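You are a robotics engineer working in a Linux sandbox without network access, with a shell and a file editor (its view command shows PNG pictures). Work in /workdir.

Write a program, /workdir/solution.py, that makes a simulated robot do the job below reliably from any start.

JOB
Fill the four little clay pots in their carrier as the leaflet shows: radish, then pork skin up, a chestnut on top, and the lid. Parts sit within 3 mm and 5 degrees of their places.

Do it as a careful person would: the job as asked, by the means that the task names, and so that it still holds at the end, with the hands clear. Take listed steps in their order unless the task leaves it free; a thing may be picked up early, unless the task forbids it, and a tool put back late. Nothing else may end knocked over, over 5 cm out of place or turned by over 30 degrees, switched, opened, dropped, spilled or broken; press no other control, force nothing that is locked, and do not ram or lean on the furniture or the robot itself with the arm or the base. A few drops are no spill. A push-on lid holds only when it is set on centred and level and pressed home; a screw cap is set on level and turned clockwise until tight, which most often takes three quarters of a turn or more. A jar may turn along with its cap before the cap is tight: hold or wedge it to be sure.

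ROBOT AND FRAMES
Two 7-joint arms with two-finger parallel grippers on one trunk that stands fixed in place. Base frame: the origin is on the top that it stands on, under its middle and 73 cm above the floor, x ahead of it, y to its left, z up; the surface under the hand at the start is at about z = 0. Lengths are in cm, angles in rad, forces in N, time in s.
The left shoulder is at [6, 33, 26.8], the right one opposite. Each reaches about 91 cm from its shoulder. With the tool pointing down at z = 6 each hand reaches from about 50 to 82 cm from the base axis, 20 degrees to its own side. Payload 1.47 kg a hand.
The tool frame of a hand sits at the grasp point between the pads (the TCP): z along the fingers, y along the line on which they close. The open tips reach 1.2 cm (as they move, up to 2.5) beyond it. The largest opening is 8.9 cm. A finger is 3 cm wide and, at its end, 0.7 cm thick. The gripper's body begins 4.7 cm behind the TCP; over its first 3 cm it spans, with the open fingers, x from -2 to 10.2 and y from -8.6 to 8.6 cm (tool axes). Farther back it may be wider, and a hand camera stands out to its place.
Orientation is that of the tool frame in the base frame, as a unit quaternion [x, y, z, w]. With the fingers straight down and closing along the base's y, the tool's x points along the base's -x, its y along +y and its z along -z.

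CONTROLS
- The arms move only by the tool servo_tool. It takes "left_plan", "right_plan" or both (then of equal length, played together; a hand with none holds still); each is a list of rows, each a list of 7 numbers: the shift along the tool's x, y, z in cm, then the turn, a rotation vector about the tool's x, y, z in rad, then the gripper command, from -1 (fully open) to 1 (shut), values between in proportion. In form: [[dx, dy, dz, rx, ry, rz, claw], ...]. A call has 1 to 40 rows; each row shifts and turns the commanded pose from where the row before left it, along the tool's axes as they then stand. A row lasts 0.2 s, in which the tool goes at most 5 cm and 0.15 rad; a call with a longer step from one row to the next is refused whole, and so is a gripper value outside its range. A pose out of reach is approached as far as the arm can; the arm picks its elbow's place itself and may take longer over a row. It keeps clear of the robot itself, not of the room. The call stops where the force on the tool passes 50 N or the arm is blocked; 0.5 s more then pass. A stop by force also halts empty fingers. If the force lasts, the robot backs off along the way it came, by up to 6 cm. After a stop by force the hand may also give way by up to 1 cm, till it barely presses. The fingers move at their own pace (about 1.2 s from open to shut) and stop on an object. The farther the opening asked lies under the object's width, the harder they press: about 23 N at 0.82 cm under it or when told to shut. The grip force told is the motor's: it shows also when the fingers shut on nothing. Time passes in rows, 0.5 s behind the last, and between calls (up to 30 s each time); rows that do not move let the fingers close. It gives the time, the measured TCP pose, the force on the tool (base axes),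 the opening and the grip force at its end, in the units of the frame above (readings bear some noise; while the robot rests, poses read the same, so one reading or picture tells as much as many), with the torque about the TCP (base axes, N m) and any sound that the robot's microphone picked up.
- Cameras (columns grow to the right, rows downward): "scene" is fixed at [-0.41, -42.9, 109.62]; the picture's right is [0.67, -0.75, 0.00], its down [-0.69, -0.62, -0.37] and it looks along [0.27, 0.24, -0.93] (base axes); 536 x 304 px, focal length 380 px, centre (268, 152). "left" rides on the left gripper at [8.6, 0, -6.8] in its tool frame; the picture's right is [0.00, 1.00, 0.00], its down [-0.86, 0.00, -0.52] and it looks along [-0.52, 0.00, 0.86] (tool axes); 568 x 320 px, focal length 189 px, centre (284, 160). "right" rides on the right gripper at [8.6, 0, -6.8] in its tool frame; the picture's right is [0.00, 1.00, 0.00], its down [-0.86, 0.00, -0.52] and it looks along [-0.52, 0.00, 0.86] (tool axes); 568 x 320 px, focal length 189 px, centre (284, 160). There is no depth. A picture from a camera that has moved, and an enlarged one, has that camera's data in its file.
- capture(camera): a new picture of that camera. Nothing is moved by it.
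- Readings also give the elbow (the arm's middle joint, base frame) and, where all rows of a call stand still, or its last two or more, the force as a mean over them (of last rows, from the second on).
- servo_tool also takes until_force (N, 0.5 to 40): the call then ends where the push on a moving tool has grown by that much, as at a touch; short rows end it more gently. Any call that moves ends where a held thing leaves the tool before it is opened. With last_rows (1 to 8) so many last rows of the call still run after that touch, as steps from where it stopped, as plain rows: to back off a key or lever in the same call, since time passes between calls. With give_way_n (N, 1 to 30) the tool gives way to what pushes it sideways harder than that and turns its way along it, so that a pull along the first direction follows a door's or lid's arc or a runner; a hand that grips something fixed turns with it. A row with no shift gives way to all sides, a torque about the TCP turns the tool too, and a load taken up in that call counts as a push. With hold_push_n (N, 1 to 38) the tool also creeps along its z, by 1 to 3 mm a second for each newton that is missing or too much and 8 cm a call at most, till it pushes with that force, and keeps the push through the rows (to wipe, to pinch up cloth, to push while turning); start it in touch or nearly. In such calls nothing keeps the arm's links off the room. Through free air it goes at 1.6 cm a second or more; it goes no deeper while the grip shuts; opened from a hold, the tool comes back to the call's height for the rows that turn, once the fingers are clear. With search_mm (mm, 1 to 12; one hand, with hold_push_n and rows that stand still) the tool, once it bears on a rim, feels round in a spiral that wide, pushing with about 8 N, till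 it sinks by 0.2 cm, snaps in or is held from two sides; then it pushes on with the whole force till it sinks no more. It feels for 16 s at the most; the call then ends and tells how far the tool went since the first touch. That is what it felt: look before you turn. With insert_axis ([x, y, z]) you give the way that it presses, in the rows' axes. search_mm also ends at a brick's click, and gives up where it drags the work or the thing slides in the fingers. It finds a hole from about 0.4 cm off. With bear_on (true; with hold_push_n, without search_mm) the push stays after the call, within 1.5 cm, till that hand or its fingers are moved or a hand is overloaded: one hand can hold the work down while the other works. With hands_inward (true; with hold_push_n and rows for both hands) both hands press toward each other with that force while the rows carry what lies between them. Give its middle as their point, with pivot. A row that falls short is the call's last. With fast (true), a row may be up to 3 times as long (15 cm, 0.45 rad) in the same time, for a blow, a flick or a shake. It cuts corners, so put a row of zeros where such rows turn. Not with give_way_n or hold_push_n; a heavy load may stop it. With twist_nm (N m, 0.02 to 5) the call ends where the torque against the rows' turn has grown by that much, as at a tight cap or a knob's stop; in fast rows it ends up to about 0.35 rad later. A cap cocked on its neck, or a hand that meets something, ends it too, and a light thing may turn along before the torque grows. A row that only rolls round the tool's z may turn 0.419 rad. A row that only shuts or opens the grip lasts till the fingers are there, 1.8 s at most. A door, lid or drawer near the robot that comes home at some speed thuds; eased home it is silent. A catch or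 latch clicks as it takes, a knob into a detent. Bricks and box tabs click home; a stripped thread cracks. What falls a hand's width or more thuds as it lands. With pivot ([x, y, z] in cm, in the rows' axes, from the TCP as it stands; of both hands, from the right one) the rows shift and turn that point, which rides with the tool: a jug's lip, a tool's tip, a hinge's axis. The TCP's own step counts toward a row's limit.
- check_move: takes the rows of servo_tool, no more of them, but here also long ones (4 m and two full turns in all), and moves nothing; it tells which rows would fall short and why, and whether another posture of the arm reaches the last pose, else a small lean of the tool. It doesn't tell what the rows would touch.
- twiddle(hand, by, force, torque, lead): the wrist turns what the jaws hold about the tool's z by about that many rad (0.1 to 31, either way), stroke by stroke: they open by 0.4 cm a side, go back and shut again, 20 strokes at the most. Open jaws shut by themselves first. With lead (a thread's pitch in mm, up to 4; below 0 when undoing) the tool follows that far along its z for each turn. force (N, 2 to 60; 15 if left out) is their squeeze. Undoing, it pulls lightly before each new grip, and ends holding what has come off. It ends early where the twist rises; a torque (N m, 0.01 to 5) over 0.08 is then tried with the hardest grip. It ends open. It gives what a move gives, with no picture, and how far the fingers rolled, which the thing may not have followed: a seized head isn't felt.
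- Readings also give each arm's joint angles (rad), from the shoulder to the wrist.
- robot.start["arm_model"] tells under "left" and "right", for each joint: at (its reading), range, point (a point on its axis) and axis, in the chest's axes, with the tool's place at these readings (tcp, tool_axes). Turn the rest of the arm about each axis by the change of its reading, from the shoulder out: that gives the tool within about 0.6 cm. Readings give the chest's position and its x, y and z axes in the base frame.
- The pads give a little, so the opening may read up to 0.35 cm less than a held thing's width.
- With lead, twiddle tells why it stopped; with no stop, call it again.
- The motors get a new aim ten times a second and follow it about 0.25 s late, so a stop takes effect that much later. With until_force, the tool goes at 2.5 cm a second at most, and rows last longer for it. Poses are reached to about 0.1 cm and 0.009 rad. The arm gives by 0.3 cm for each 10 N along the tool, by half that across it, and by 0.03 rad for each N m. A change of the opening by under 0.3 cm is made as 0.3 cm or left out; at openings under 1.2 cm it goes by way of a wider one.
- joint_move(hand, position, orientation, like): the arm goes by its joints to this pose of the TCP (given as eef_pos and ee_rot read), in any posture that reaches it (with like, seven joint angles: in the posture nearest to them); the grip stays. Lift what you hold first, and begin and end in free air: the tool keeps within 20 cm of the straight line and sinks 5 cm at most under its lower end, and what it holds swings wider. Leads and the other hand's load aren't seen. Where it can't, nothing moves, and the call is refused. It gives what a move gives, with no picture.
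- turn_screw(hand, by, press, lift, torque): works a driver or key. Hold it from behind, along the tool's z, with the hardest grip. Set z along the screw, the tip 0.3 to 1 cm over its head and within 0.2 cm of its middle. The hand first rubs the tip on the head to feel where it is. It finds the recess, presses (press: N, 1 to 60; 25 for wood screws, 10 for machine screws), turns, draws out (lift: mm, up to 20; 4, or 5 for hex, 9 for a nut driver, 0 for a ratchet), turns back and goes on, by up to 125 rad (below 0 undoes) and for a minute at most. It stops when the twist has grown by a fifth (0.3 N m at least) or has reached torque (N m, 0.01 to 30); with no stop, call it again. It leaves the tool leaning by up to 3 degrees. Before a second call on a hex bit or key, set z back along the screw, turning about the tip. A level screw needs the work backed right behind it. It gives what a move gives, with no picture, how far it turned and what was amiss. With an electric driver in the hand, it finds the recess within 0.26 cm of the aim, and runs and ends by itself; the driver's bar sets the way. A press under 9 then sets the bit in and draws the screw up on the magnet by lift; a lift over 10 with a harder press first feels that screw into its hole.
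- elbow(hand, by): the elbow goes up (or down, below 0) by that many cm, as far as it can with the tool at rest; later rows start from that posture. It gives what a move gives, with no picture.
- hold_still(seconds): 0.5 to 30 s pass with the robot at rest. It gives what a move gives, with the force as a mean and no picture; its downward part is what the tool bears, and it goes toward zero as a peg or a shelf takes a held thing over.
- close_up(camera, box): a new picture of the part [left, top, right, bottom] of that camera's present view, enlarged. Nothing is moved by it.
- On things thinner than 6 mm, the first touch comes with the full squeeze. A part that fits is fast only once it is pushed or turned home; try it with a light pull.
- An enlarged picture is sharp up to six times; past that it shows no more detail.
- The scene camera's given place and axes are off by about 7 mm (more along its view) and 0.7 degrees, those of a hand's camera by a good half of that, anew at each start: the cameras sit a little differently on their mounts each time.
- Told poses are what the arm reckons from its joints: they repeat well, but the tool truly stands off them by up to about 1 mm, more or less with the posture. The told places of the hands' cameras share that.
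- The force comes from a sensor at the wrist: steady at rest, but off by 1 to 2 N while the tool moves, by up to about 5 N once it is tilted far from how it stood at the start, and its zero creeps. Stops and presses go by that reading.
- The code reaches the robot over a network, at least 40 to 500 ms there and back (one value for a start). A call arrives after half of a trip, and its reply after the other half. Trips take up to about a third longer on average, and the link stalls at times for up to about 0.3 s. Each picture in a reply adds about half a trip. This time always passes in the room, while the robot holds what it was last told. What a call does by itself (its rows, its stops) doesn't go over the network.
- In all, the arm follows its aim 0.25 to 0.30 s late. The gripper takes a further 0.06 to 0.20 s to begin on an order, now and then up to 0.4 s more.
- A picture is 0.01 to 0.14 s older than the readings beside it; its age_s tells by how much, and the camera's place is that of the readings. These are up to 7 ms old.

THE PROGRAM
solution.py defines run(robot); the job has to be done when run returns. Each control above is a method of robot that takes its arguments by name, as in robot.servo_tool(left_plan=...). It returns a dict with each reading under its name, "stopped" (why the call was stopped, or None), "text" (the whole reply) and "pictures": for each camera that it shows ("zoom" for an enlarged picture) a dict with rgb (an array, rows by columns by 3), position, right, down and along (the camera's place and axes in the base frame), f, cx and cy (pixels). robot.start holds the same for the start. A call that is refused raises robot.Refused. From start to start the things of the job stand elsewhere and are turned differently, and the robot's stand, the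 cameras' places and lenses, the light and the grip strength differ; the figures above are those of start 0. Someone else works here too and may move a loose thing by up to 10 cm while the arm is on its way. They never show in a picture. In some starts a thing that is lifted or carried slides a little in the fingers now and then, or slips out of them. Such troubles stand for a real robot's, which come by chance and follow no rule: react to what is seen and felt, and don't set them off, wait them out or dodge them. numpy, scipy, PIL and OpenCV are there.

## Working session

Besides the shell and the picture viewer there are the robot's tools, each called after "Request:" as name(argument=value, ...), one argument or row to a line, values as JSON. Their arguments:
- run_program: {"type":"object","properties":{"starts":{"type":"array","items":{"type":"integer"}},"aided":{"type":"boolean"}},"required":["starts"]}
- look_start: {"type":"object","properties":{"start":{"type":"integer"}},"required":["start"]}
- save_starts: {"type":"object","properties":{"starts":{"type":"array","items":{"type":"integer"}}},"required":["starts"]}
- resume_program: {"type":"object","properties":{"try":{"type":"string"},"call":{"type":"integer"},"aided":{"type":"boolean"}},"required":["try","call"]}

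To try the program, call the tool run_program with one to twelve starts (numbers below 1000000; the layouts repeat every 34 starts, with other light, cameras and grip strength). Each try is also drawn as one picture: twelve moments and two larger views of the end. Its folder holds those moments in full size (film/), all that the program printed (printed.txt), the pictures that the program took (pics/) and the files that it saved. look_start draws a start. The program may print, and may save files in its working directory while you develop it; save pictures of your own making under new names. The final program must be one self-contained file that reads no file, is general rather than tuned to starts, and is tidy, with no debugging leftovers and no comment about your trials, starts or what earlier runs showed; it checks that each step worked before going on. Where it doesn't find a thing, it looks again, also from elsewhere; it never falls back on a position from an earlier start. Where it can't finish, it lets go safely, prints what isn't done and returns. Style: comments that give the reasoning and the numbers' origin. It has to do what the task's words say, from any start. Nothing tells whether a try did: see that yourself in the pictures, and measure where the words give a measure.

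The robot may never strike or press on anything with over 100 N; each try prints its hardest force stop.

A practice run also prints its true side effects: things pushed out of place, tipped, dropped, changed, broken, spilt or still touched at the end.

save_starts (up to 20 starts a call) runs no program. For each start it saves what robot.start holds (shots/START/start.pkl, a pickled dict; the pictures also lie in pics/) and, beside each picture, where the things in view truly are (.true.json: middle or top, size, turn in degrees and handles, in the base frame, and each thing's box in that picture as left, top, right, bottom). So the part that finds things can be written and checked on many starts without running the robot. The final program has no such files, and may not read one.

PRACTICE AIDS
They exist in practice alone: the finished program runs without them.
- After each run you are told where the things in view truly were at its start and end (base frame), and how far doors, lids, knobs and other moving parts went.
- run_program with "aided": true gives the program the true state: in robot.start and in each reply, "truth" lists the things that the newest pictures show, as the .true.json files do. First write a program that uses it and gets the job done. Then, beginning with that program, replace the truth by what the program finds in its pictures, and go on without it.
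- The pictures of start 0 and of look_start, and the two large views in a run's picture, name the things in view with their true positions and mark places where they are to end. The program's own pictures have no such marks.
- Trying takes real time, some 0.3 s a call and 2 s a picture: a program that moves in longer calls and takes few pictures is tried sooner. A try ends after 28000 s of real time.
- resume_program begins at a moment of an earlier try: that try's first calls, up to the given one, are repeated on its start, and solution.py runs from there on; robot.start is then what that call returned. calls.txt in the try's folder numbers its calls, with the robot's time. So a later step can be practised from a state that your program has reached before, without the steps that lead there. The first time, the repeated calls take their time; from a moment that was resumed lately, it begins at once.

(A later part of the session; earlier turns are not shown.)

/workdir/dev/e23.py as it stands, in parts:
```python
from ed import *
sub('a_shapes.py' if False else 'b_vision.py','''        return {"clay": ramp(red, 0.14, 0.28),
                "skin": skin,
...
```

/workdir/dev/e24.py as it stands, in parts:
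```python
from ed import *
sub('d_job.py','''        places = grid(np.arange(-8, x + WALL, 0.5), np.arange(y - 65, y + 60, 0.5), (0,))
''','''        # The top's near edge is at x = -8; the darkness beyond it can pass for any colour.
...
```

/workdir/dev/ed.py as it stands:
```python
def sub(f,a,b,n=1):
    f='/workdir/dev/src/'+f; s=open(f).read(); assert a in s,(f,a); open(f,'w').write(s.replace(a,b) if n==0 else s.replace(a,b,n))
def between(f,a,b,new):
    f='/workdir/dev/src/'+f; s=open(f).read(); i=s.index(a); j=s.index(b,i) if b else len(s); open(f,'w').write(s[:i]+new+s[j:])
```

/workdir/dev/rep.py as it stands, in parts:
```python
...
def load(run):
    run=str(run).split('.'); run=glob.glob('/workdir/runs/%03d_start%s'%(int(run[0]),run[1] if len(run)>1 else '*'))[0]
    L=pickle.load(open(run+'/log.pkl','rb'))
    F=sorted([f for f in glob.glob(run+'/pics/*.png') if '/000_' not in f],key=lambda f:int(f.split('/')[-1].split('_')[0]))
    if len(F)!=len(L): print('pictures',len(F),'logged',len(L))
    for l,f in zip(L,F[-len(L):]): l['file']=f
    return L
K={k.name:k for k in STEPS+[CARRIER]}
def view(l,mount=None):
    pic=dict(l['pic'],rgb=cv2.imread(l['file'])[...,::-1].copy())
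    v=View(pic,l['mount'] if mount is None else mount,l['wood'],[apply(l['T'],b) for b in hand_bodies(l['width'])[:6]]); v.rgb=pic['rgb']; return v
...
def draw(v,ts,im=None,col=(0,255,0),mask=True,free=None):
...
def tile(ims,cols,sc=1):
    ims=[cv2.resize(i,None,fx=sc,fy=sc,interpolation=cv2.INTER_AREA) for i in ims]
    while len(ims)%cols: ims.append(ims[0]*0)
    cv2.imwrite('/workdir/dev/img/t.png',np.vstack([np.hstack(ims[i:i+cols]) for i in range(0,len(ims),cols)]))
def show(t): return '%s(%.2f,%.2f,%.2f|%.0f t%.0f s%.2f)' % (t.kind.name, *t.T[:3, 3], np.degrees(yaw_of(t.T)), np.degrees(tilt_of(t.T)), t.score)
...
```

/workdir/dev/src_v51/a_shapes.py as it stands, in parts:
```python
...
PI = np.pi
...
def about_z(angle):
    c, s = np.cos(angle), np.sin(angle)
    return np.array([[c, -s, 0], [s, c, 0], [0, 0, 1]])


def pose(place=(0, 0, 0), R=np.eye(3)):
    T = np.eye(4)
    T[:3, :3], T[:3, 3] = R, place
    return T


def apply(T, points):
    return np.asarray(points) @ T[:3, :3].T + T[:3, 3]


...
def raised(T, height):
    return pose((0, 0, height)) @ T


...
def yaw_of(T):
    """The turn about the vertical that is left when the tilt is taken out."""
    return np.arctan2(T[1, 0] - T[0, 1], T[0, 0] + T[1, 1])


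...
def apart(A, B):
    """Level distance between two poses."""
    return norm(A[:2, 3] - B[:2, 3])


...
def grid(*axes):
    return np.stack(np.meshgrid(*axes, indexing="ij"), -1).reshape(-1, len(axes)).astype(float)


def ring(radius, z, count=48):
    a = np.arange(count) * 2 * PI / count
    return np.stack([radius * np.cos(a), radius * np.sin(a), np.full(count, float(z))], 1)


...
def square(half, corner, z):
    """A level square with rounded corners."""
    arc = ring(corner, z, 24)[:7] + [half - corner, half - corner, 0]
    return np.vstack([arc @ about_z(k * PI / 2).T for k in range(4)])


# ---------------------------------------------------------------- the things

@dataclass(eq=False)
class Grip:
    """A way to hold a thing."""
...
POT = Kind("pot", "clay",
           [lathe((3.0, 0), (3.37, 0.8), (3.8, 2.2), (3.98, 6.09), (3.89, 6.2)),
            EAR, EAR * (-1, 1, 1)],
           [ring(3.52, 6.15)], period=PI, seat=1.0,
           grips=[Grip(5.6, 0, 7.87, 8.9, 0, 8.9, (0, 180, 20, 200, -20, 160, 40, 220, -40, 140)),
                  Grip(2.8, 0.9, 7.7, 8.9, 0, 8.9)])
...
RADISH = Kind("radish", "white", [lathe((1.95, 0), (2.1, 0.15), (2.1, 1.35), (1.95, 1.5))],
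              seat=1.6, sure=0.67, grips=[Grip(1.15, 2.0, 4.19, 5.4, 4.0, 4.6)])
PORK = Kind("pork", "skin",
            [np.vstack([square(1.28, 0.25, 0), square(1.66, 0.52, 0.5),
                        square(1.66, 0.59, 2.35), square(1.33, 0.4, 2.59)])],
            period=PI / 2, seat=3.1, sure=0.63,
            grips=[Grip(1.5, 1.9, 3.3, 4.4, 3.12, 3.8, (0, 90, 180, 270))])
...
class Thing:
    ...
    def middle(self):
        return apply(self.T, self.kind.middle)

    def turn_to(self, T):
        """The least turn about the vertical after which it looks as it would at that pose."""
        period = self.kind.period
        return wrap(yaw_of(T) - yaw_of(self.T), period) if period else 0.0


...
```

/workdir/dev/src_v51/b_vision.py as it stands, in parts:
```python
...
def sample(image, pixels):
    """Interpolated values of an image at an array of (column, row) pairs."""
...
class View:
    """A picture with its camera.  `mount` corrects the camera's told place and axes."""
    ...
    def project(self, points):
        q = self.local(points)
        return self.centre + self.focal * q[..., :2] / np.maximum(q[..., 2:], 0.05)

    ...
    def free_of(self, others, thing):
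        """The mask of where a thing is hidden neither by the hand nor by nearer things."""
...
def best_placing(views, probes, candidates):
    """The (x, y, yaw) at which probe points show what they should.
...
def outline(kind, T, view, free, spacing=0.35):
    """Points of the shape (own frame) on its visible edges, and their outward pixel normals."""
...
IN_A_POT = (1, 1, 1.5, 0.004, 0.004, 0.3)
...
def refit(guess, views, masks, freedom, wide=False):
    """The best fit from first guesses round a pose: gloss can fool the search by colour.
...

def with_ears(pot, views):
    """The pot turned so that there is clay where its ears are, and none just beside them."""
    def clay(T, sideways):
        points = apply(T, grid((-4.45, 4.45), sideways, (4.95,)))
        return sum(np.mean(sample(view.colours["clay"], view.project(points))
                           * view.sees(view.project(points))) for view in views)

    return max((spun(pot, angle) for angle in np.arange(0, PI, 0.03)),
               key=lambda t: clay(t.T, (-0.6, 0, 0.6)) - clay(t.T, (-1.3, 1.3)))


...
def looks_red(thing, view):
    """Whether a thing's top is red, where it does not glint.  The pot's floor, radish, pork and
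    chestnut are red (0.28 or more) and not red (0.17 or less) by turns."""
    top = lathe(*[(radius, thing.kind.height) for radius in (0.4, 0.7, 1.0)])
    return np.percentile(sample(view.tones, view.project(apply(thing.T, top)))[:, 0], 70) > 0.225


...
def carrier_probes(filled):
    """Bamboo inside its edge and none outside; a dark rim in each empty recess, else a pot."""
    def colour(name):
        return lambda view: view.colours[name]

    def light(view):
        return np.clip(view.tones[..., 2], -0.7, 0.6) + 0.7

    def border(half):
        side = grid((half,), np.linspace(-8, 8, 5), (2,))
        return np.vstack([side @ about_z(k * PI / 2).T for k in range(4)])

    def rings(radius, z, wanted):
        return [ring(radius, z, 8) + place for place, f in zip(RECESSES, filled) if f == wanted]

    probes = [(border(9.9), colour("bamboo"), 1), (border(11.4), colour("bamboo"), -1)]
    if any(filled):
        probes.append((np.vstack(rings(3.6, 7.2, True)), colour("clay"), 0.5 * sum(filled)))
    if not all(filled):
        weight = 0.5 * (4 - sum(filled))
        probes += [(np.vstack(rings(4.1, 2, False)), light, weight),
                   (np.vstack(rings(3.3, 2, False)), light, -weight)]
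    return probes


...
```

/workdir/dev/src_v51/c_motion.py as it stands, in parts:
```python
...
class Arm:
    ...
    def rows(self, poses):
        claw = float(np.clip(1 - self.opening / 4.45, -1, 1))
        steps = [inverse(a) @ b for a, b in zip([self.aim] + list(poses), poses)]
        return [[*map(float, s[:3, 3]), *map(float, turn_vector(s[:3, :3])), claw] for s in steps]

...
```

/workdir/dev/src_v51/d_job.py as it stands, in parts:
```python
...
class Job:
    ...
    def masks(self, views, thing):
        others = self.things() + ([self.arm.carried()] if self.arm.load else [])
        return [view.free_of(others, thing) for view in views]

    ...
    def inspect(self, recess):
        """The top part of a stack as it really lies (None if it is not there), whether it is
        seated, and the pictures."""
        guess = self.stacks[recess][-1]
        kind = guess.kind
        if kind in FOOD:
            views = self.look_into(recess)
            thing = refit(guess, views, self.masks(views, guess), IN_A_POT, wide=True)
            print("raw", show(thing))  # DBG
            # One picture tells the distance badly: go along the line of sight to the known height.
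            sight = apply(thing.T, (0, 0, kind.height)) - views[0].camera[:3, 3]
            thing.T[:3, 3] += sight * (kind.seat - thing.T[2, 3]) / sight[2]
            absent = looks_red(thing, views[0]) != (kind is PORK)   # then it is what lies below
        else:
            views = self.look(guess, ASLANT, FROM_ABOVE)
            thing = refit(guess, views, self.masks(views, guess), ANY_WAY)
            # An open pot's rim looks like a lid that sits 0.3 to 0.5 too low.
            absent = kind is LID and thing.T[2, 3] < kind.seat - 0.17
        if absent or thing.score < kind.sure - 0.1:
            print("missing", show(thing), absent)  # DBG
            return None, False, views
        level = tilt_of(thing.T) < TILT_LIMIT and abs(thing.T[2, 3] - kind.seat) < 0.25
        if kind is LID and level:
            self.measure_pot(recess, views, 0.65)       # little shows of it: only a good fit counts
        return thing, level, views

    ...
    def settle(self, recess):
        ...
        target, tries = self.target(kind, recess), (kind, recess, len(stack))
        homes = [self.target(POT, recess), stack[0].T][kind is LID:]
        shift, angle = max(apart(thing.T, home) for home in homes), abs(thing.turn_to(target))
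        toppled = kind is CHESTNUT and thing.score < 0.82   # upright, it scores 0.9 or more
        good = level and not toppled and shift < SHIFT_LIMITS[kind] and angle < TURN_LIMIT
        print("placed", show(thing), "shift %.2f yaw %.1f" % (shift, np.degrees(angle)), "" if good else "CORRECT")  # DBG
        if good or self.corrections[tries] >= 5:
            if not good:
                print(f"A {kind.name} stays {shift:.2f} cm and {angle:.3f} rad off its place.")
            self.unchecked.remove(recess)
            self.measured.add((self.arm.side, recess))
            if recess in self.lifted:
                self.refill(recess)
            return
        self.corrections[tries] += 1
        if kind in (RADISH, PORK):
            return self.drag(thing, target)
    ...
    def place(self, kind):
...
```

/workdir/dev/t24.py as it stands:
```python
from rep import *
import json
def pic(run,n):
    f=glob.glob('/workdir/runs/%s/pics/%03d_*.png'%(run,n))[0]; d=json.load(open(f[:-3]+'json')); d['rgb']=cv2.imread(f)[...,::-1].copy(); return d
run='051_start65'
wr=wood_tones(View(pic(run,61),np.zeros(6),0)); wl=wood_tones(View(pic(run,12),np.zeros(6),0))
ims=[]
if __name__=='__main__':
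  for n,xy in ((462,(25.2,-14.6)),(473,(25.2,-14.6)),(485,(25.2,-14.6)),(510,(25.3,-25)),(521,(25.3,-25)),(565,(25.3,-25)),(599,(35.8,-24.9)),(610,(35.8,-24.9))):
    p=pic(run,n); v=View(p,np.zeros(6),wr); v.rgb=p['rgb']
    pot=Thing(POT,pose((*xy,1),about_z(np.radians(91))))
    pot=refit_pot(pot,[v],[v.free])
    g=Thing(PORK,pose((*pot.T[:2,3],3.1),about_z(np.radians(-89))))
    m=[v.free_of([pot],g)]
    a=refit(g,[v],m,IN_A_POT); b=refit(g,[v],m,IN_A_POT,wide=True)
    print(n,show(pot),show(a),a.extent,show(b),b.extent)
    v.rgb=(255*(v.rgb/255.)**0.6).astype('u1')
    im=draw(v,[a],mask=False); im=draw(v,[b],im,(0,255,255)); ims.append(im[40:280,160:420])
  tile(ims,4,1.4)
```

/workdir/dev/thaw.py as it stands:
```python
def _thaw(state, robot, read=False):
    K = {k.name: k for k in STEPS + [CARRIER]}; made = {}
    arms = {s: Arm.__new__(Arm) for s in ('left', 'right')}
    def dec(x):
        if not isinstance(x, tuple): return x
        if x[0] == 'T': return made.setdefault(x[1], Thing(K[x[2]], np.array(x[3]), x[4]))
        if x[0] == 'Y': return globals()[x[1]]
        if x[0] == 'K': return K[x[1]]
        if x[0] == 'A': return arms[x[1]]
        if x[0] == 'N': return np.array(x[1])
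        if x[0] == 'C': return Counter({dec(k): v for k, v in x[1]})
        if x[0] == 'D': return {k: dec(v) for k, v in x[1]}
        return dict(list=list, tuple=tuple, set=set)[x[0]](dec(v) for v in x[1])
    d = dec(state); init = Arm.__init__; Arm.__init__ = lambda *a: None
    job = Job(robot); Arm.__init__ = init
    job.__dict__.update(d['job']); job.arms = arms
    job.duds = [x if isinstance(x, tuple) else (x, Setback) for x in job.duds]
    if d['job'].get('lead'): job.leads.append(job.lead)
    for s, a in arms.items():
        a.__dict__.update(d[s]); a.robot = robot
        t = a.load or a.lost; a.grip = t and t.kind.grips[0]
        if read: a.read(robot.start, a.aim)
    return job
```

```bash
cd /workdir/dev; cat > e25.py <<'E'
from ed import *
sub('a_shapes.py','''

# ---------------------------------------------------------------- the things
''','''

def sides(half, along, z):
    """Points on the four sides of a level square."""
    return np.vstack([grid((half,), along, (z,)) @ about_z(k * PI / 2).T for k in range(4)])


# ---------------------------------------------------------------- the things
''')
sub('b_vision.py','''    def border(half):
        side = grid((half,), np.linspace(-8, 8, 5), (2,))
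        return np.vstack([side @ about_z(k * PI / 2).T for k in range(4)])

''','')
sub('b_vision.py','''    probes = [(border(9.9), colour("bamboo"), 1), (border(11.4), colour("bamboo"), -1)]
''','''    probes = [(sides(half, np.linspace(-8, 8, 5), 2), colour("bamboo"), weight)
              for half, weight in ((9.9, 1), (11.4, -1))]
''')
sub('b_vision.py','''def with_ears(pot, views):
''','''def refit_pork(guess, view):
    """Pork in a pot, from above.  Its gloss, and the grain of the dark round it, make stronger
    edges than its own.  But 1.4 red less green is even over skin and gloss, and nearly halves
    between 1.6 and 1.76 from its middle.  The score is the share of the outline where it does."""
    redness = cv2.GaussianBlur(view.roots @ np.float32([1.4, -1, 0]), (0, 0), 1.2)
    rims = [sides(half, np.linspace(-1.1, 1.1, 12), PORK.seat + 2.3) for half in (1.6, 1.76)]
    probes = [(rim, lambda _: redness, weight) for rim, weight in zip(rims, (1, -1))]
    best, steps = np.r_[guess.T[:2, 3], yaw_of(guess.T)], np.linspace(-1, 1, 25)
    for reach, swing in ((1.7, PI / 4), (0.18, 0.08)):
        near = best + grid(reach * steps, reach * steps, swing * steps)
        best, _ = best_placing([view], probes, near)
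    T = pose((*best[:2], 0), about_z(best[2]))
    inner, outer = (sample(redness, view.project(apply(T, rim))) for rim in rims)
    return Thing(PORK, raised(T, PORK.seat), np.mean(outer < 0.75 * inner))


def with_ears(pot, views):
''')
sub('d_job.py','''            thing = refit(guess, views, self.masks(views, guess), IN_A_POT, wide=True)
''','''            thing = refit_pork(guess, views[0]) if kind is PORK else \\
                refit(guess, views, self.masks(views, guess), IN_A_POT, wide=True)
''')
sub('d_job.py','''print(f"A {kind.name} stays {shift:.2f} cm and {angle:.3f} rad off its place.")''','''print(f"Not done: a {kind.name} stays {shift:.2f} cm, {angle:.2f} rad off.")''')
E
PYTHONPATH=. python3 e25.py; cat src/*.py > sol.py; awk 'length>100 && !/# DBG$/' src/*.py
cat > t28.py <<'E'
from rep import *
from t24 import pic,wr,wl
np.set_printoptions(suppress=True,linewidth=150)
A=pickle.load(open('inpot.pkl','rb'))
res={}
for k,sel in (('pork',1),('radish',8)):
  for s in [s for s in A if s['kind']==k][::sel]:
    v=view(s['l']); T0=pose((*s['pot'][:2,3],3.1),s['car'][:3,:3]); t=refit_pork(Thing(PORK,T0),v)
    key=k+('-' if s['after'] is None else '+')+('50' if s['tag'][:2]=='50' else '')
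    res.setdefault(key,[]).append((round(t.score,2),s['tag'],bool(looks_red(t,v))))
for k in res: r=sorted(res[k]); print(k,len(r),r[:6],r[len(r)//2],r[-4:])
ims=[]
for n,xy in ((462,(25.2,-14.6)),(473,(25.2,-14.6)),(485,(25.2,-14.6)),(510,(25.3,-25)),(521,(25.3,-25)),(532,(25.3,-25)),(545,(25.3,-25)),(565,(25.3,-25)),(599,(35.6,-14.3)),(610,(35.6,-14.3)),(621,(35.6,-14.3)),(646,(35.8,-24.9))):
    p=pic('051_start65',n); v=View(p,np.zeros(6),wr); v.rgb=(255*(p['rgb']/255.)**0.6).astype('u1')
    t=refit_pork(Thing(PORK,pose((*xy,3.1),about_z(np.radians(-89)))),v); print(n,show(t))
    ims.append(draw(v,[t],mask=False)[30:270,160:420])
tile(ims,6,1)
E
python3 t28.py
```

```text
pork+ 184 [(np.float64(0.52), '31.33.826', True), (np.float64(0.92), '30.21.432', True), (np.float64(0.98), '30.23.356', True), (np.float64(0.98), '40.39.442', True), (np.float64(0.98), '44.39.510', True), (np.float64(1.0), '30.15.336', True)] (np.float64(1.0), '40.43.369', True) [(np.float64(1.0), '49.51.368', True), (np.float64(1.0), '49.51.394', True), (np.float64(1.0), '49.51.418', True), (np.float64(1.0), '49.51.442', True)]
pork+50 113 [(np.float64(0.75), '50.208.1007', True), (np.float64(0.77), '50.209.795', True), (np.float64(0.79), '50.205.1000', True), (np.float64(0.79), '50.208.995', True), (np.float64(0.79), '50.209.806', True), (np.float64(0.83), '50.205.1026', True)] (np.float64(1.0), '50.202.911', True) [(np.float64(1.0), '50.209.617', True), (np.float64(1.0), '50.209.697', True), (np.float64(1.0), '50.209.722', True), (np.float64(1.0), '50.209.746', True)]
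pork-50 32 [(np.float64(0.0), '50.201.890', False), (np.float64(0.02), '50.202.962', False), (np.float64(0.04), '50.200.587', False), (np.float64(0.04), '50.201.734', False), (np.float64(0.04), '50.202.773', False), (np.float64(0.04), '50.207.743', False)] (np.float64(0.12), '50.200.525', False) [(np.float64(0.23), '50.209.500', False), (np.float64(0.23), '50.209.654', False), (np.float64(0.25), '50.205.539', False), (np.float64(0.46), '50.204.464', True)]
radish+ 53 [(np.float64(0.0), '30.15.211', False), (np.float64(0.0), '30.15.370', False), (np.float64(0.0), '30.21.296', False), (np.float64(0.0), '30.22.267', False), (np.float64(0.0), '30.23.204', False), (np.float64(0.0), '30.23.362', False)] (np.float64(0.02), '48.48.325', False) [(np.float64(0.1), '48.35.327', False), (np.float64(0.1), '48.45.468', False), (np.float64(0.1), '49.50.300', False), (np.float64(0.12), '48.44.369', False)]
radish+50 18 [(np.float64(0.0), '50.203.336', False), (np.float64(0.0), '50.207.417', False), (np.float64(0.02), '50.206.552', False), (np.float64(0.04), '50.201.680', False), (np.float64(0.04), '50.207.864', False), (np.float64(0.06), '50.200.379', False)] (np.float64(0.12), '50.205.360', False) [(np.float64(0.15), '50.204.413', False), (np.float64(0.21), '50.205.775', False), (np.float64(0.25), '50.205.468', False), (np.float64(0.27), '50.209.657', False)]
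radish-50 3 [(np.float64(0.0), '50.201.306', True), (np.float64(0.0), '50.209.321', True), (np.float64(0.17), '50.206.331', True)] (np.float64(0.0), '50.209.321', True) [(np.float64(0.0), '50.201.306', True), (np.float64(0.0), '50.209.321', True), (np.float64(0.17), '50.206.331', True)]
462 pork(25.40,-14.94,3.10|-89 t0 s1.00)
473 pork(25.09,-14.71,3.10|-91 t0 s1.00)
485 pork(25.51,-14.57,3.10|-90 t0 s1.00)
510 pork(25.68,-25.19,3.10|-88 t0 s1.00)
521 pork(24.79,-25.77,3.10|-83 t0 s0.88)
532 pork(23.85,-25.92,3.10|-81 t0 s0.94)
545 pork(23.62,-25.74,3.10|-80 t0 s0.92)
565 pork(23.74,-26.01,3.10|-77 t0 s0.96)
599 pork(35.81,-14.82,3.10|-88 t0 s1.00)
610 pork(36.34,-14.68,3.10|-89 t0 s1.00)
621 pork(35.85,-14.52,3.10|-89 t0 s1.00)
646 pork(36.11,-25.04,3.10|-88 t0 s1.00)
```

View /workdir/dev/img/t.png

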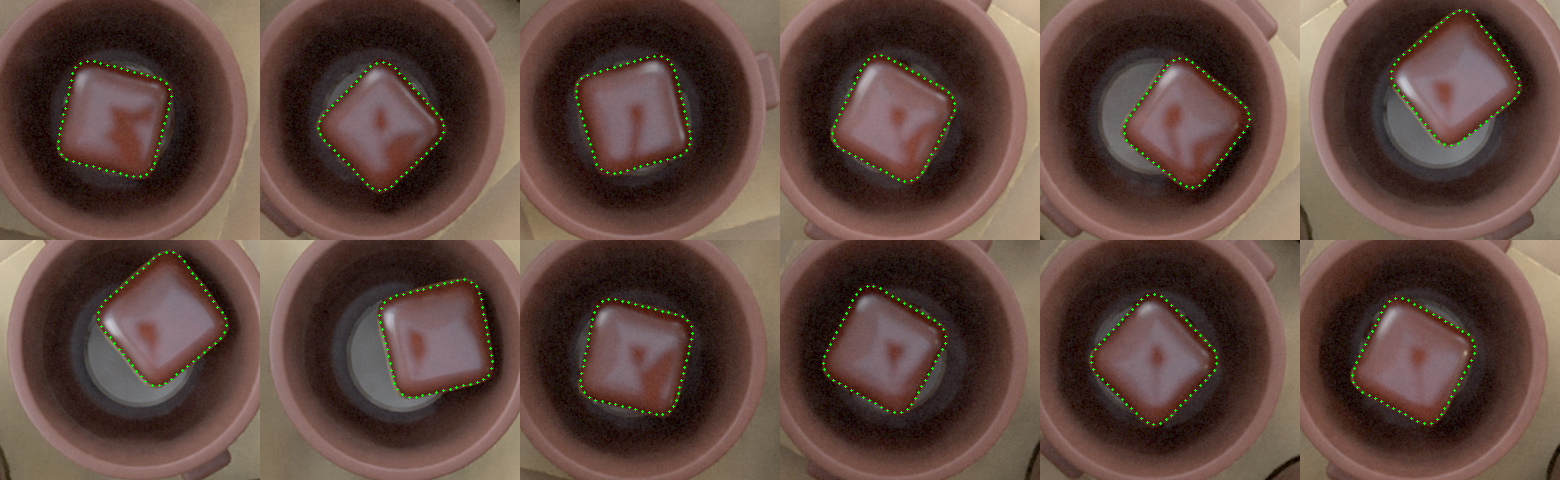

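```bash
cd /workdir/dev; cat > t29.py <<'E'
from rep import *
import time
A=pickle.load(open('inpot.pkl','rb'))
k,sel,off=sys.argv[1],int(sys.argv[2]),int(sys.argv[3]); out=[]
for s in [s for s in A if s['kind']==k and s['tag'][:2]!='50'][off::sel]:
    v=view(s['l']); kind=K[k]; g=Thing(kind,pose((*s['pot'][:2,3],kind.seat),s['car'][:3,:3])); m=[v.free_of([Thing(POT,s['pot'])],g)]
    t=refit(g,[v],m,IN_A_POT,wide=True)
    sight=apply(t.T,(0,0,kind.height))-v.camera[:3,3]; z=t.T[2,3]; t.T[:3,3]+=sight*(kind.seat-t.T[2,3])/sight[2]
    ref=s['after'] if s['after'] is not None else s['T']*np.nan
    out.append((s['tag'],t.score,z,apart(t.T,ref),apart(t.T,g.T),np.degrees(t.turn_to(g.T))))
M=np.array([o[1:] for o in out]); np.set_printoptions(suppress=True)
print(k,len(out)); print(np.round(np.nanpercentile(M,[0,2,16,50,84,98,100],axis=0),2))
for o in out:
    if not o[3]<0.1 or o[1]<0.85 or abs(o[5])>3: print(o[0],np.round(o[1:],2))
E
(timeout 560 python3 t29.py radish 1 0 > /tmp/r.txt 2>&1 &) ; timeout 560 python3 t29.py chestnut 3 0; cat /tmp/r.txt
cat > t30.py <<'E'
from rep import *
A=pickle.load(open('inpot.pkl','rb')); ims=[]
for s in A:
    if s['tag'] in ('31.33.826','30.21.432','50.204.464'):
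        v=view(s['l']); t=refit_pork(Thing(PORK,pose((*s['pot'][:2,3],3.1),s['car'][:3,:3])),v); v.rgb=(255*(v.rgb/255.)**0.6).astype('u1'); ims.append(draw(v,[t],mask=False)[30:270,160:420]); print(s['tag'],show(t),s['after'])
tile(ims,3,1.5)
E
python3 t30.py
```

```text
chestnut 64
[[ 0.9   5.79  0.    0.01 -4.98]
 [ 0.91  5.79  0.    0.01 -3.68]
 [ 0.92  5.87  0.    0.04 -2.5 ]
 [ 0.94  5.91  0.    0.09 -0.94]
 [ 0.96  5.97  0.    0.14  1.1 ]
 [ 0.97  6.01  0.    0.24  2.26]
 [ 0.97  6.07  0.    0.33  3.66]]
30.15.582 [ 0.94  5.89  0.    0.08 -3.05]
31.31.439 [0.96 5.85 0.   0.01 3.66]
31.32.468 [ 0.92  5.97  0.    0.33 -3.6 ]
31.32.556 [ 0.94  5.96  0.    0.11 -4.98]
40.37.599 [ 0.96  5.98  0.    0.19 -3.03]
40.67.450 [ 0.96  5.94  0.    0.17 -3.7 ]
43.36.518 [ 0.9   5.79  0.    0.13 -3.52]
48.42.596 [ 0.95  5.94  0.    0.02 -3.12]
radish 423
[[ 0.39 -0.16  0.    0.    0.  ]
 [ 0.66 -0.11  0.    0.01  0.  ]
 [ 0.99 -0.03  0.    0.05  0.  ]
 [ 1.    0.04  0.02  0.09  0.  ]
 [ 1.    0.13  0.09  0.17  0.  ]
 [ 1.    1.77  0.18  0.37  0.  ]
 [ 1.    5.24  1.56  1.21  0.  ]]
30.16.327 [ 1.   -0.04  0.13  0.02  0.  ]
30.17.258 [0.73 0.95 0.   0.09 0.  ]
30.17.282 [0.99 0.04 0.16 0.08 0.  ]
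30.17.373 [1.   0.07 0.16 0.08 0.  ]
30.18.337 [1.   0.06 0.1  0.05 0.  ]
30.19.193 [0.75 0.86 0.03 0.19 0.  ]
30.19.217 [0.75 0.91 0.   0.08 0.  ]
30.19.253 [0.75 0.94 0.07 0.27 0.  ]
30.19.321 [ 1.   -0.01  0.11  0.05  0.  ]
30.19.357 [ 1.   -0.06  0.1   0.11  0.  ]
30.21.382 [1.   0.   0.15 0.14 0.  ]
30.22.289 [ 1.   -0.12  0.12  0.05  0.  ]
30.23.389 [0.72 0.91 0.08 0.14 0.  ]
31.26.663 [0.74 0.89 0.02 0.04 0.  ]
31.26.772 [ 1.   -0.1   0.13  0.16  0.  ]
31.26.1106 [0.74 0.78 0.11 0.08 0.  ]
31.28.221 [0.75 0.97 0.1  0.06 0.  ]
31.28.280 [0.74 0.97 0.17 0.28 0.  ]
31.29.343 [0.99 0.08 0.15 0.14 0.  ]
31.32.266 [1.   0.03 0.14 0.06 0.  ]
31.33.713 [0.73 0.94 0.12 0.09 0.  ]
35.26.281 [0.49 1.18  nan 1.02 0.  ]
35.27.332 [0.66 2.1  1.56 1.09 0.  ]
35.27.342 [0.66 1.6  1.04 1.1  0.  ]
35.27.352 [0.65 1.34 0.46 0.49 0.  ]
35.27.362 [0.65 1.29 1.45 1.21 0.  ]
35.27.372 [0.72 1.41 0.64 0.98 0.  ]
35.27.596 [0.39 1.94 0.7  0.95 0.  ]
35.30.273 [0.49 3.62  nan 0.33 0.  ]
35.9.448 [0.42 3.34 0.37 0.39 0.  ]
40.37.360 [0.99 0.06 0.16 0.12 0.  ]
40.37.429 [0.75 0.93 0.1  0.12 0.  ]
40.37.456 [0.75 0.93 0.11 0.08 0.  ]
40.39.383 [0.75 0.91 0.01 0.05 0.  ]
40.43.335 [1.   0.05 0.12 0.16 0.  ]
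40.43.375 [0.73 0.96 0.15 0.26 0.  ]
40.43.430 [0.73 0.99 0.09 0.05 0.  ]
40.63.288 [0.74 0.9  0.11 0.13 0.  ]
40.63.438 [0.73 0.88 0.1  0.12 0.  ]
40.63.489 [0.73 0.91 0.09 0.06 0.  ]
40.64.276 [0.59 4.56  nan 0.18 0.  ]
40.67.305 [1.   0.07 0.1  0.2  0.  ]
43.34.227 [0.75 0.94 0.12 0.05 0.  ]
43.34.313 [0.99 0.1  0.19 0.15 0.  ]
48.41.363 [1.   0.06 0.19 0.14 0.  ]
48.45.229 [0.74 0.87 0.   0.04 0.  ]
48.45.444 [ 1.   -0.04  0.14  0.1   0.  ]
48.47.248 [0.74 0.86 0.1  0.18 0.  ]
48.48.361 [1.   0.04 0.11 0.09 0.  ]
48.48.381 [0.99 0.05 0.11 0.07 0.  ]
48.48.384 [0.99 0.04 0.11 0.16 0.  ]
49.51.325 [1.   0.09 0.11 0.16 0.  ]
49.52.225 [0.42 3.54  nan 0.25 0.  ]
49.52.321 [1.   0.05 0.1  0.15 0.  ]
49.52.478 [1.   0.05 0.1  0.1  0.  ]
30.21.432 pork(34.11,-16.61,3.10|-95 t0 s0.92) [[-8.13704069e-02  9.96683930e-01  1.38916073e-06  3.41161157e+01]
 [-9.96683928e-01 -8.13704067e-02 -6.69486294e-05 -1.66160060e+01]
 [-6.66135865e-05 -6.83219139e-06  9.99999998e-01  3.10000000e+00]
 [ 0.00000000e+00  0.00000000e+00  0.00000000e+00  1.00000000e+00]]
31.33.826 pork(35.00,-3.85,3.10|-85 t0 s0.52) [[ 9.64502737e-02  9.95337804e-01  2.47104443e-06  3.49871139e+01]
 [-9.95337804e-01  9.64502737e-02 -1.17310675e-05 -3.83409693e+00]
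 [-1.19147079e-05 -1.32805927e-06  1.00000000e+00  3.10000000e+00]
 [ 0.00000000e+00  0.00000000e+00  0.00000000e+00  1.00000000e+00]]
50.204.464 pork(25.60,-23.31,3.10|-101 t0 s0.46) None
```

View /workdir/dev/img/t.png

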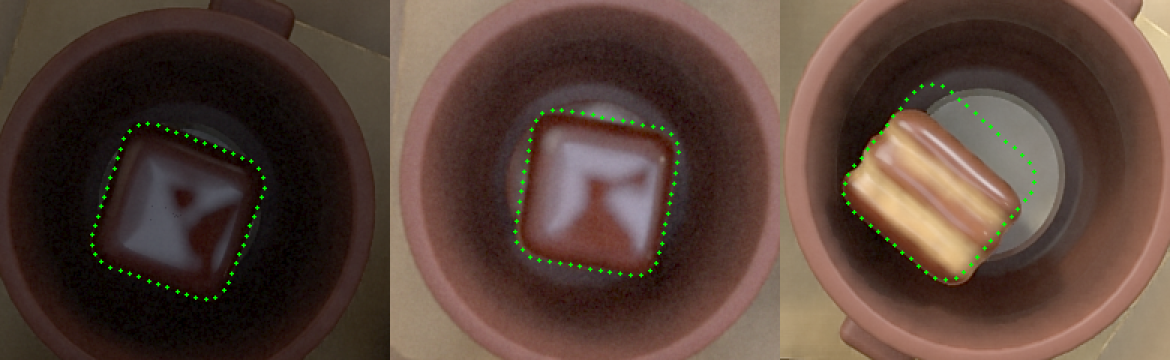

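```bash
cd /workdir/dev; cat > t31.py <<'E'
from rep import *
np.set_printoptions(suppress=True,linewidth=200)
A=pickle.load(open('inpot.pkl','rb')); ims=[]
tags='35.26.281 35.27.332 35.27.342 35.27.352 35.27.362 35.27.372 35.27.596 35.30.273 35.9.448 40.64.276 30.17.258 31.28.280 40.43.375 48.47.248 48.41.363 30.21.382 40.39.383 49.51.325'.split()
for s in A:
    if s['tag'] in tags and s['kind']=='radish':
        v=view(s['l']); im=(255*(v.rgb[...,::-1]/255.)**0.6).astype('u1')[30:270,160:420].copy(); cv2.putText(im,s['tag'],(2,12),0,0.5,(0,255,255),1); ims.append(im)
tile(ims,6,1)
prof=[]; rs=np.arange(1.6,2.5,0.05)
for s in [s for s in A if s['kind']=='radish' and s['after'] is not None and s['tag'][:2] in ('48','49','40')][::5]:
    v=view(s['l']); g=Thing(RADISH,s['after']); 
    t=refit(Thing(RADISH,raised(g.T,-1.5)),[v],[v.free],IN_A_POT)
    if t.score<0.95: continue
    sight=apply(t.T,(0,0,1.5))-v.camera[:3,3]; t.T[:3,3]+=sight*(1.6-t.T[2,3])/sight[2]
    prof.append([sample(v.roots,v.project(apply(t.T,ring(r,1.5)))).mean(0) for r in rs])
print(rs); print(np.round(np.median(prof,0).T,1))
# pork score variants
P=[s for s in A if s['kind']=='pork']; rows=[]
for s in P:
    v=view(s['l']); t=refit_pork(Thing(PORK,pose((*s['pot'][:2,3],3.1),s['car'][:3,:3])),v); r=[]
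    if not looks_red(t,v): continue
    for a in (1,1.2,1.4):
        red=cv2.GaussianBlur(v.roots@np.float32([a,-1,0]),(0,0),1.2)
        i,o=[sample(red,v.project(apply(t.T,sides(h,np.linspace(-1.1,1.1,12),2.3)))) for h in (1.6,1.76)]
        r+=[np.mean(o<q*i) for q in (0.6,0.75,0.85)]
    rows.append((s['tag'],r))
M=np.array([r for t,r in rows if t[:2]!='50']); print(M.min(0).round(2)); print(np.sort(M,0)[1].round(2)); print(np.array([r for t,r in rows if t[:2]=='50' and t!='50.204.464']).min(0).round(2)); print(np.round(dict(rows)['50.204.464'],2))
E
python3 t31.py
```

```text
[1.6  1.65 1.7  1.75 1.8  1.85 1.9  1.95 2.   2.05 2.1  2.15 2.2  2.25 2.3  2.35 2.4  2.45]
[[ 9.9 10.  10.   9.9  9.9 10.   9.8  8.   7.5  7.5  6.4  5.4  5.5  5.5  5.5  5.4  5.3  5.3]
 [ 9.6  9.6  9.6  9.6  9.6  9.6  9.5  7.7  7.1  7.1  5.9  5.   5.1  5.1  5.1  5.   4.8  4.6]
 [ 9.6  9.6  9.5  9.5  9.5  9.6  9.4  7.5  6.8  7.   5.8  5.1  5.2  5.2  5.2  5.   4.9  4.6]]
[0.75 0.98 1.   0.42 0.73 1.   0.06 0.52 0.79]
[0.75 0.98 1.   0.69 0.98 1.   0.08 0.92 1.  ]
[0.69 0.79 0.81 0.71 0.77 0.79 0.02 0.75 0.77]
[0.23 0.44 0.54 0.33 0.48 0.52 0.38 0.46 0.5 ]
```

View /workdir/dev/img/t.png

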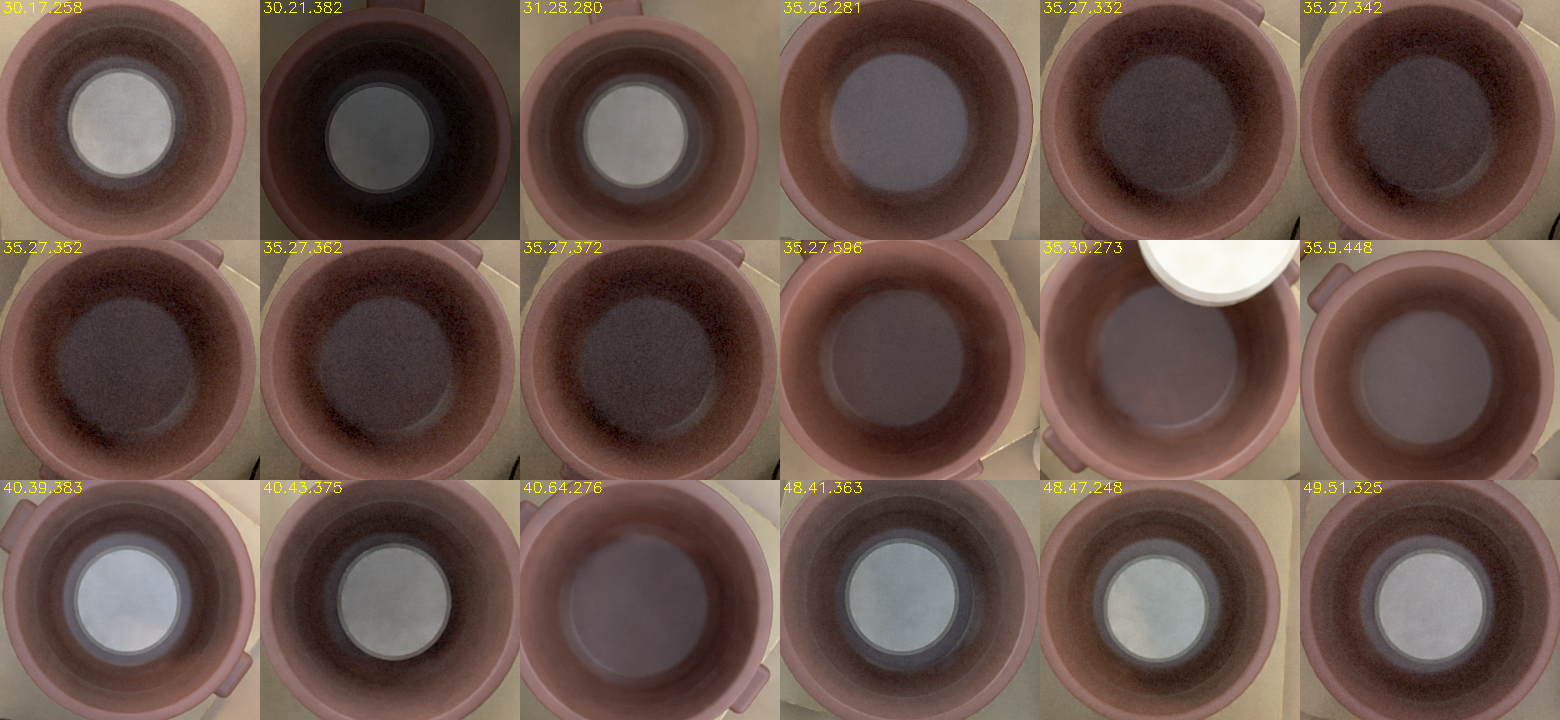

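```bash
cd /workdir/dev; cat > e26.py <<'E'
from ed import *
between('b_vision.py','def refit_pork(guess, view):','def with_ears(pot, views):','''# For radish and pork: a mix of red, green and blue that falls off across the outline of the top,
# to 0.6 or less, and rims just inside and outside that outline.
TOPS = {RADISH: ((-0.5, 1, 0), [ring(radius, 1.5) for radius in (1.89, 2.14)]),
        PORK: ((1, -1, 0), [sides(half, np.linspace(-1.1, 1.1, 12), 2.3) for half in (1.6, 1.76)])}


def refit_top(guess, view):
    """Radish or pork anywhere in its pot, seen from above.  Gloss, and the grain of the dark round
    it, can make stronger edges than its own; but only its own fall off outward all the way round.
    The score is the share of the outline that does."""
    kind = guess.kind
    mix, rims = TOPS[kind]
    image = cv2.GaussianBlur(view.roots @ np.float32(mix), (0, 0), 1.2)
    rims = [rim + (0, 0, kind.seat) for rim in rims]
    probes = [(rim, lambda _: image, weight) for rim, weight in zip(rims, (1, -1))]
    best, steps = np.r_[guess.T[:2, 3], yaw_of(guess.T)], np.linspace(-1, 1, 25)
    for reach, swing in ((1.7, kind.period / 2), (0.18, kind.period / 20)):
        near = best + grid(reach * steps, reach * steps, np.unique(swing * steps))
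        best, _ = best_placing([view], probes, near)
    T = pose((*best[:2], 0), about_z(best[2]))
    inner, outer = (sample(image, view.project(apply(T, rim))) for rim in rims)
    return Thing(kind, raised(T, kind.seat), np.mean(outer < 0.7 * inner))


''')
E
cat ed.py; PYTHONPATH=. python3 e26.py; cat src/*.py > sol.py; grep -n "def with_ears" src/b_vision.py
cat > t32.py <<'E'
from rep import *
import sol
np.set_printoptions(suppress=True,linewidth=200)
A=pickle.load(open('inpot.pkl','rb')); old={o[0]:o[2] for o in pickle.load(open('t27.pkl','rb')) if o[1]=='pork'}
k=sys.argv[1]; kind=K[k]; rows=[]
for s in A:
    if s['kind']!=k: continue
    v=view(s['l']); g=Thing(kind,pose((*s['pot'][:2,3],kind.seat),s['car'][:3,:3])); t=refit_top(g,v); there=looks_red(t,v)==(kind is PORK)
    if k=='pork': ref=pose((*old[s['tag']][:2],0),about_z(old[s['tag']][2]))
    else:
        r=refit(Thing(RADISH,raised(t.T,-1.5)),[v],[v.free],IN_A_POT); sight=apply(r.T,(0,0,1.5))-v.camera[:3,3]; r.T[:3,3]+=sight*(1.6-r.T[2,3])/sight[2]; ref=r.T
    rows.append((s['tag'],there,t.score,apart(t.T,ref),np.degrees(t.turn_to(ref)),apart(t.T,g.T)))
for th in (True,False):
    M=np.array([r[2:] for r in rows if r[1]==th]); print(k,th,len(M)); print(np.round(np.percentile(M,[0,2,16,50,84,98,100],axis=0),2))
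print([(r[0],np.round(r[2:],2).tolist()) for r in rows if r[1] and (r[2]<0.75 or r[3]>0.08)])
E
python3 t32.py pork > /tmp/p.txt & python3 t32.py radish; wait; cat /tmp/p.txt
```

```text
def sub(f,a,b,n=1):
    f='/workdir/dev/src/'+f; s=open(f).read(); assert a in s,(f,a); open(f,'w').write(s.replace(a,b) if n==0 else s.replace(a,b,n))
def between(f,a,b,new):
    f='/workdir/dev/src/'+f; s=open(f).read(); i=s.index(a); j=s.index(b,i) if b else len(s); open(f,'w').write(s[:i]+new+s[j:])
306:def with_ears(pot, views):
radish True 555
[[0.98 0.   0.   0.  ]
 [1.   0.   0.   0.02]
 [1.   0.01 0.   0.05]
 [1.   0.01 0.   0.09]
 [1.   0.02 0.   0.16]
 [1.   0.03 0.   0.44]
 [1.   0.12 0.   0.87]]
radish False 33
[[0.12 0.02 0.   0.04]
 [0.23 0.02 0.   0.05]
 [0.29 0.1  0.   0.52]
 [0.33 0.44 0.   0.6 ]
 [0.35 0.55 0.   0.64]
 [0.75 0.59 0.   0.79]
 [1.   0.61 0.   0.98]]
[('30.19.264', [1.0, 0.11, 0.0, 0.23]), ('31.28.197', [1.0, 0.12, 0.0, 0.06]), ('31.28.245', [1.0, 0.11, 0.0, 0.05]), ('40.63.216', [1.0, 0.1, 0.0, 0.09]), ('40.63.264', [1.0, 0.11, 0.0, 0.05]), ('40.63.354', [1.0, 0.09, 0.0, 0.08]), ('44.39.455', [1.0, 0.1, 0.0, 0.03]), ('48.47.297', [1.0, 0.1, 0.0, 0.04])]
pork True 328
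[[  0.02   0.   -41.24   0.  ]
 [  0.04   0.   -24.81   0.02]
 [  0.98   0.    -0.36   0.05]
 [  1.     0.     0.01   0.1 ]
 [  1.     0.02   0.03   0.2 ]
 [  1.     2.69  25.02   2.66]
 [  1.     2.79  44.22   2.66]]
pork False 1
[[  0.02   1.37 -44.24   1.34]
 [  0.02   1.37 -44.24   1.34]
 [  0.02   1.37 -44.24   1.34]
 [  0.02   1.37 -44.24   1.34]
 [  0.02   1.37 -44.24   1.34]
 [  0.02   1.37 -44.24   1.34]
 [  0.02   1.37 -44.24   1.34]]
[('31.33.826', [0.9, 0.08, 0.37, 0.17]), ('50.200.449', [0.19, 2.73, 26.19, 2.66]), ('50.200.525', [0.12, 2.42, 39.74, 2.46]), ('50.200.528', [0.1, 2.37, -8.56, 2.48]), ('50.200.587', [0.23, 2.5, -29.31, 2.49]), ('50.201.734', [0.27, 2.43, -13.85, 2.51]), ('50.201.737', [0.19, 2.43, -19.9, 2.37]), ('50.201.795', [0.06, 2.41, -33.35, 2.36]), ('50.201.890', [0.15, 2.7, -18.0, 2.66]), ('50.202.654', [0.02, 2.44, 3.76, 2.38]), ('50.202.712', [0.08, 2.68, -17.24, 2.66]), ('50.202.773', [0.06, 2.57, -27.68, 2.47]), ('50.202.962', [0.04, 2.6, -38.64, 2.53]), ('50.204.464', [0.44, 0.69, -1.12, 1.61]), ('50.205.539', [0.08, 2.71, 12.41, 2.65]), ('50.205.542', [0.04, 2.51, 44.22, 2.43]), ('50.205.600', [0.06, 2.72, 24.01, 2.66]), ('50.205.750', [0.04, 2.79, -22.49, 2.66]), ('50.205.831', [0.21, 2.72, 2.24, 2.66]), ('50.207.684', [0.1, 2.7, 12.41, 2.66]), ('50.207.743', [0.08, 2.51, -27.41, 2.49]), ('50.207.803', [0.25, 2.66, 37.88, 2.66]), ('50.208.497', [0.04, 2.56, -7.1, 2.53]), ('50.208.500', [0.06, 2.64, 14.25, 2.66]), ('50.208.503', [0.08, 2.61, -25.79, 2.66]), ('50.208.561', [0.04, 2.54, -41.24, 2.53]), ('50.208.564', [0.06, 2.59, -23.97, 2.66]), ('50.208.623', [0.04, 2.49, 28.5, 2.52]), ('50.208.745', [0.04, 2.49, 14.97, 2.47]), ('50.208.777', [0.06, 2.54, 30.73, 2.49]), ('50.209.500', [0.27, 2.65, -19.88, 2.63]), ('50.209.654', [0.17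, 2.57, 37.51, 2.53])]
```

```bash
cd /workdir/dev; cat > t33.py <<'E'
from rep import *
A=pickle.load(open('inpot.pkl','rb')); ims=[]
for s in A:
    if s['kind']!='radish': continue
    pick=s['tag'] in ('30.19.264','31.28.197','40.63.216','44.39.455','48.47.297')
    if not pick and s['tag'][:2] not in ('50','35','49','40','44'): continue
    v=view(s['l']); t=refit_top(Thing(RADISH,pose((*s['pot'][:2,3],1.6))),v)
    if pick or looks_red(t,v) and t.score>0.5:
        v.rgb=(255*(v.rgb/255.)**0.6).astype('u1'); im=v.rgb[...,::-1].copy()
        for u in v.project(apply(t.T,ring(1.94,1.5,24))): cv2.circle(im,(int(round(u[0])),int(round(u[1]))),0,(0,0,255),-1)
        im=im[70:260,190:380].copy(); cv2.putText(im,s['tag'],(2,12),0,0.5,(0,255,255),1); ims.append(im); print(s['tag'],show(t),looks_red(t,v))
tile(ims,4,2)
E
python3 t33.py
```

```text
30.19.264 radish(36.91,-14.73,1.60|0 t0 s1.00) False
31.28.197 radish(21.47,-21.28,1.60|0 t0 s1.00) False
40.63.216 radish(21.46,-25.44,1.60|0 t0 s1.00) False
44.39.455 radish(31.43,-21.05,1.60|0 t0 s1.00) False
48.47.297 radish(27.15,-4.77,1.60|0 t0 s1.00) False
50.204.492 radish(24.81,-23.93,1.60|0 t0 s0.60) True
50.204.495 radish(24.80,-23.94,1.60|0 t0 s0.60) True
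```

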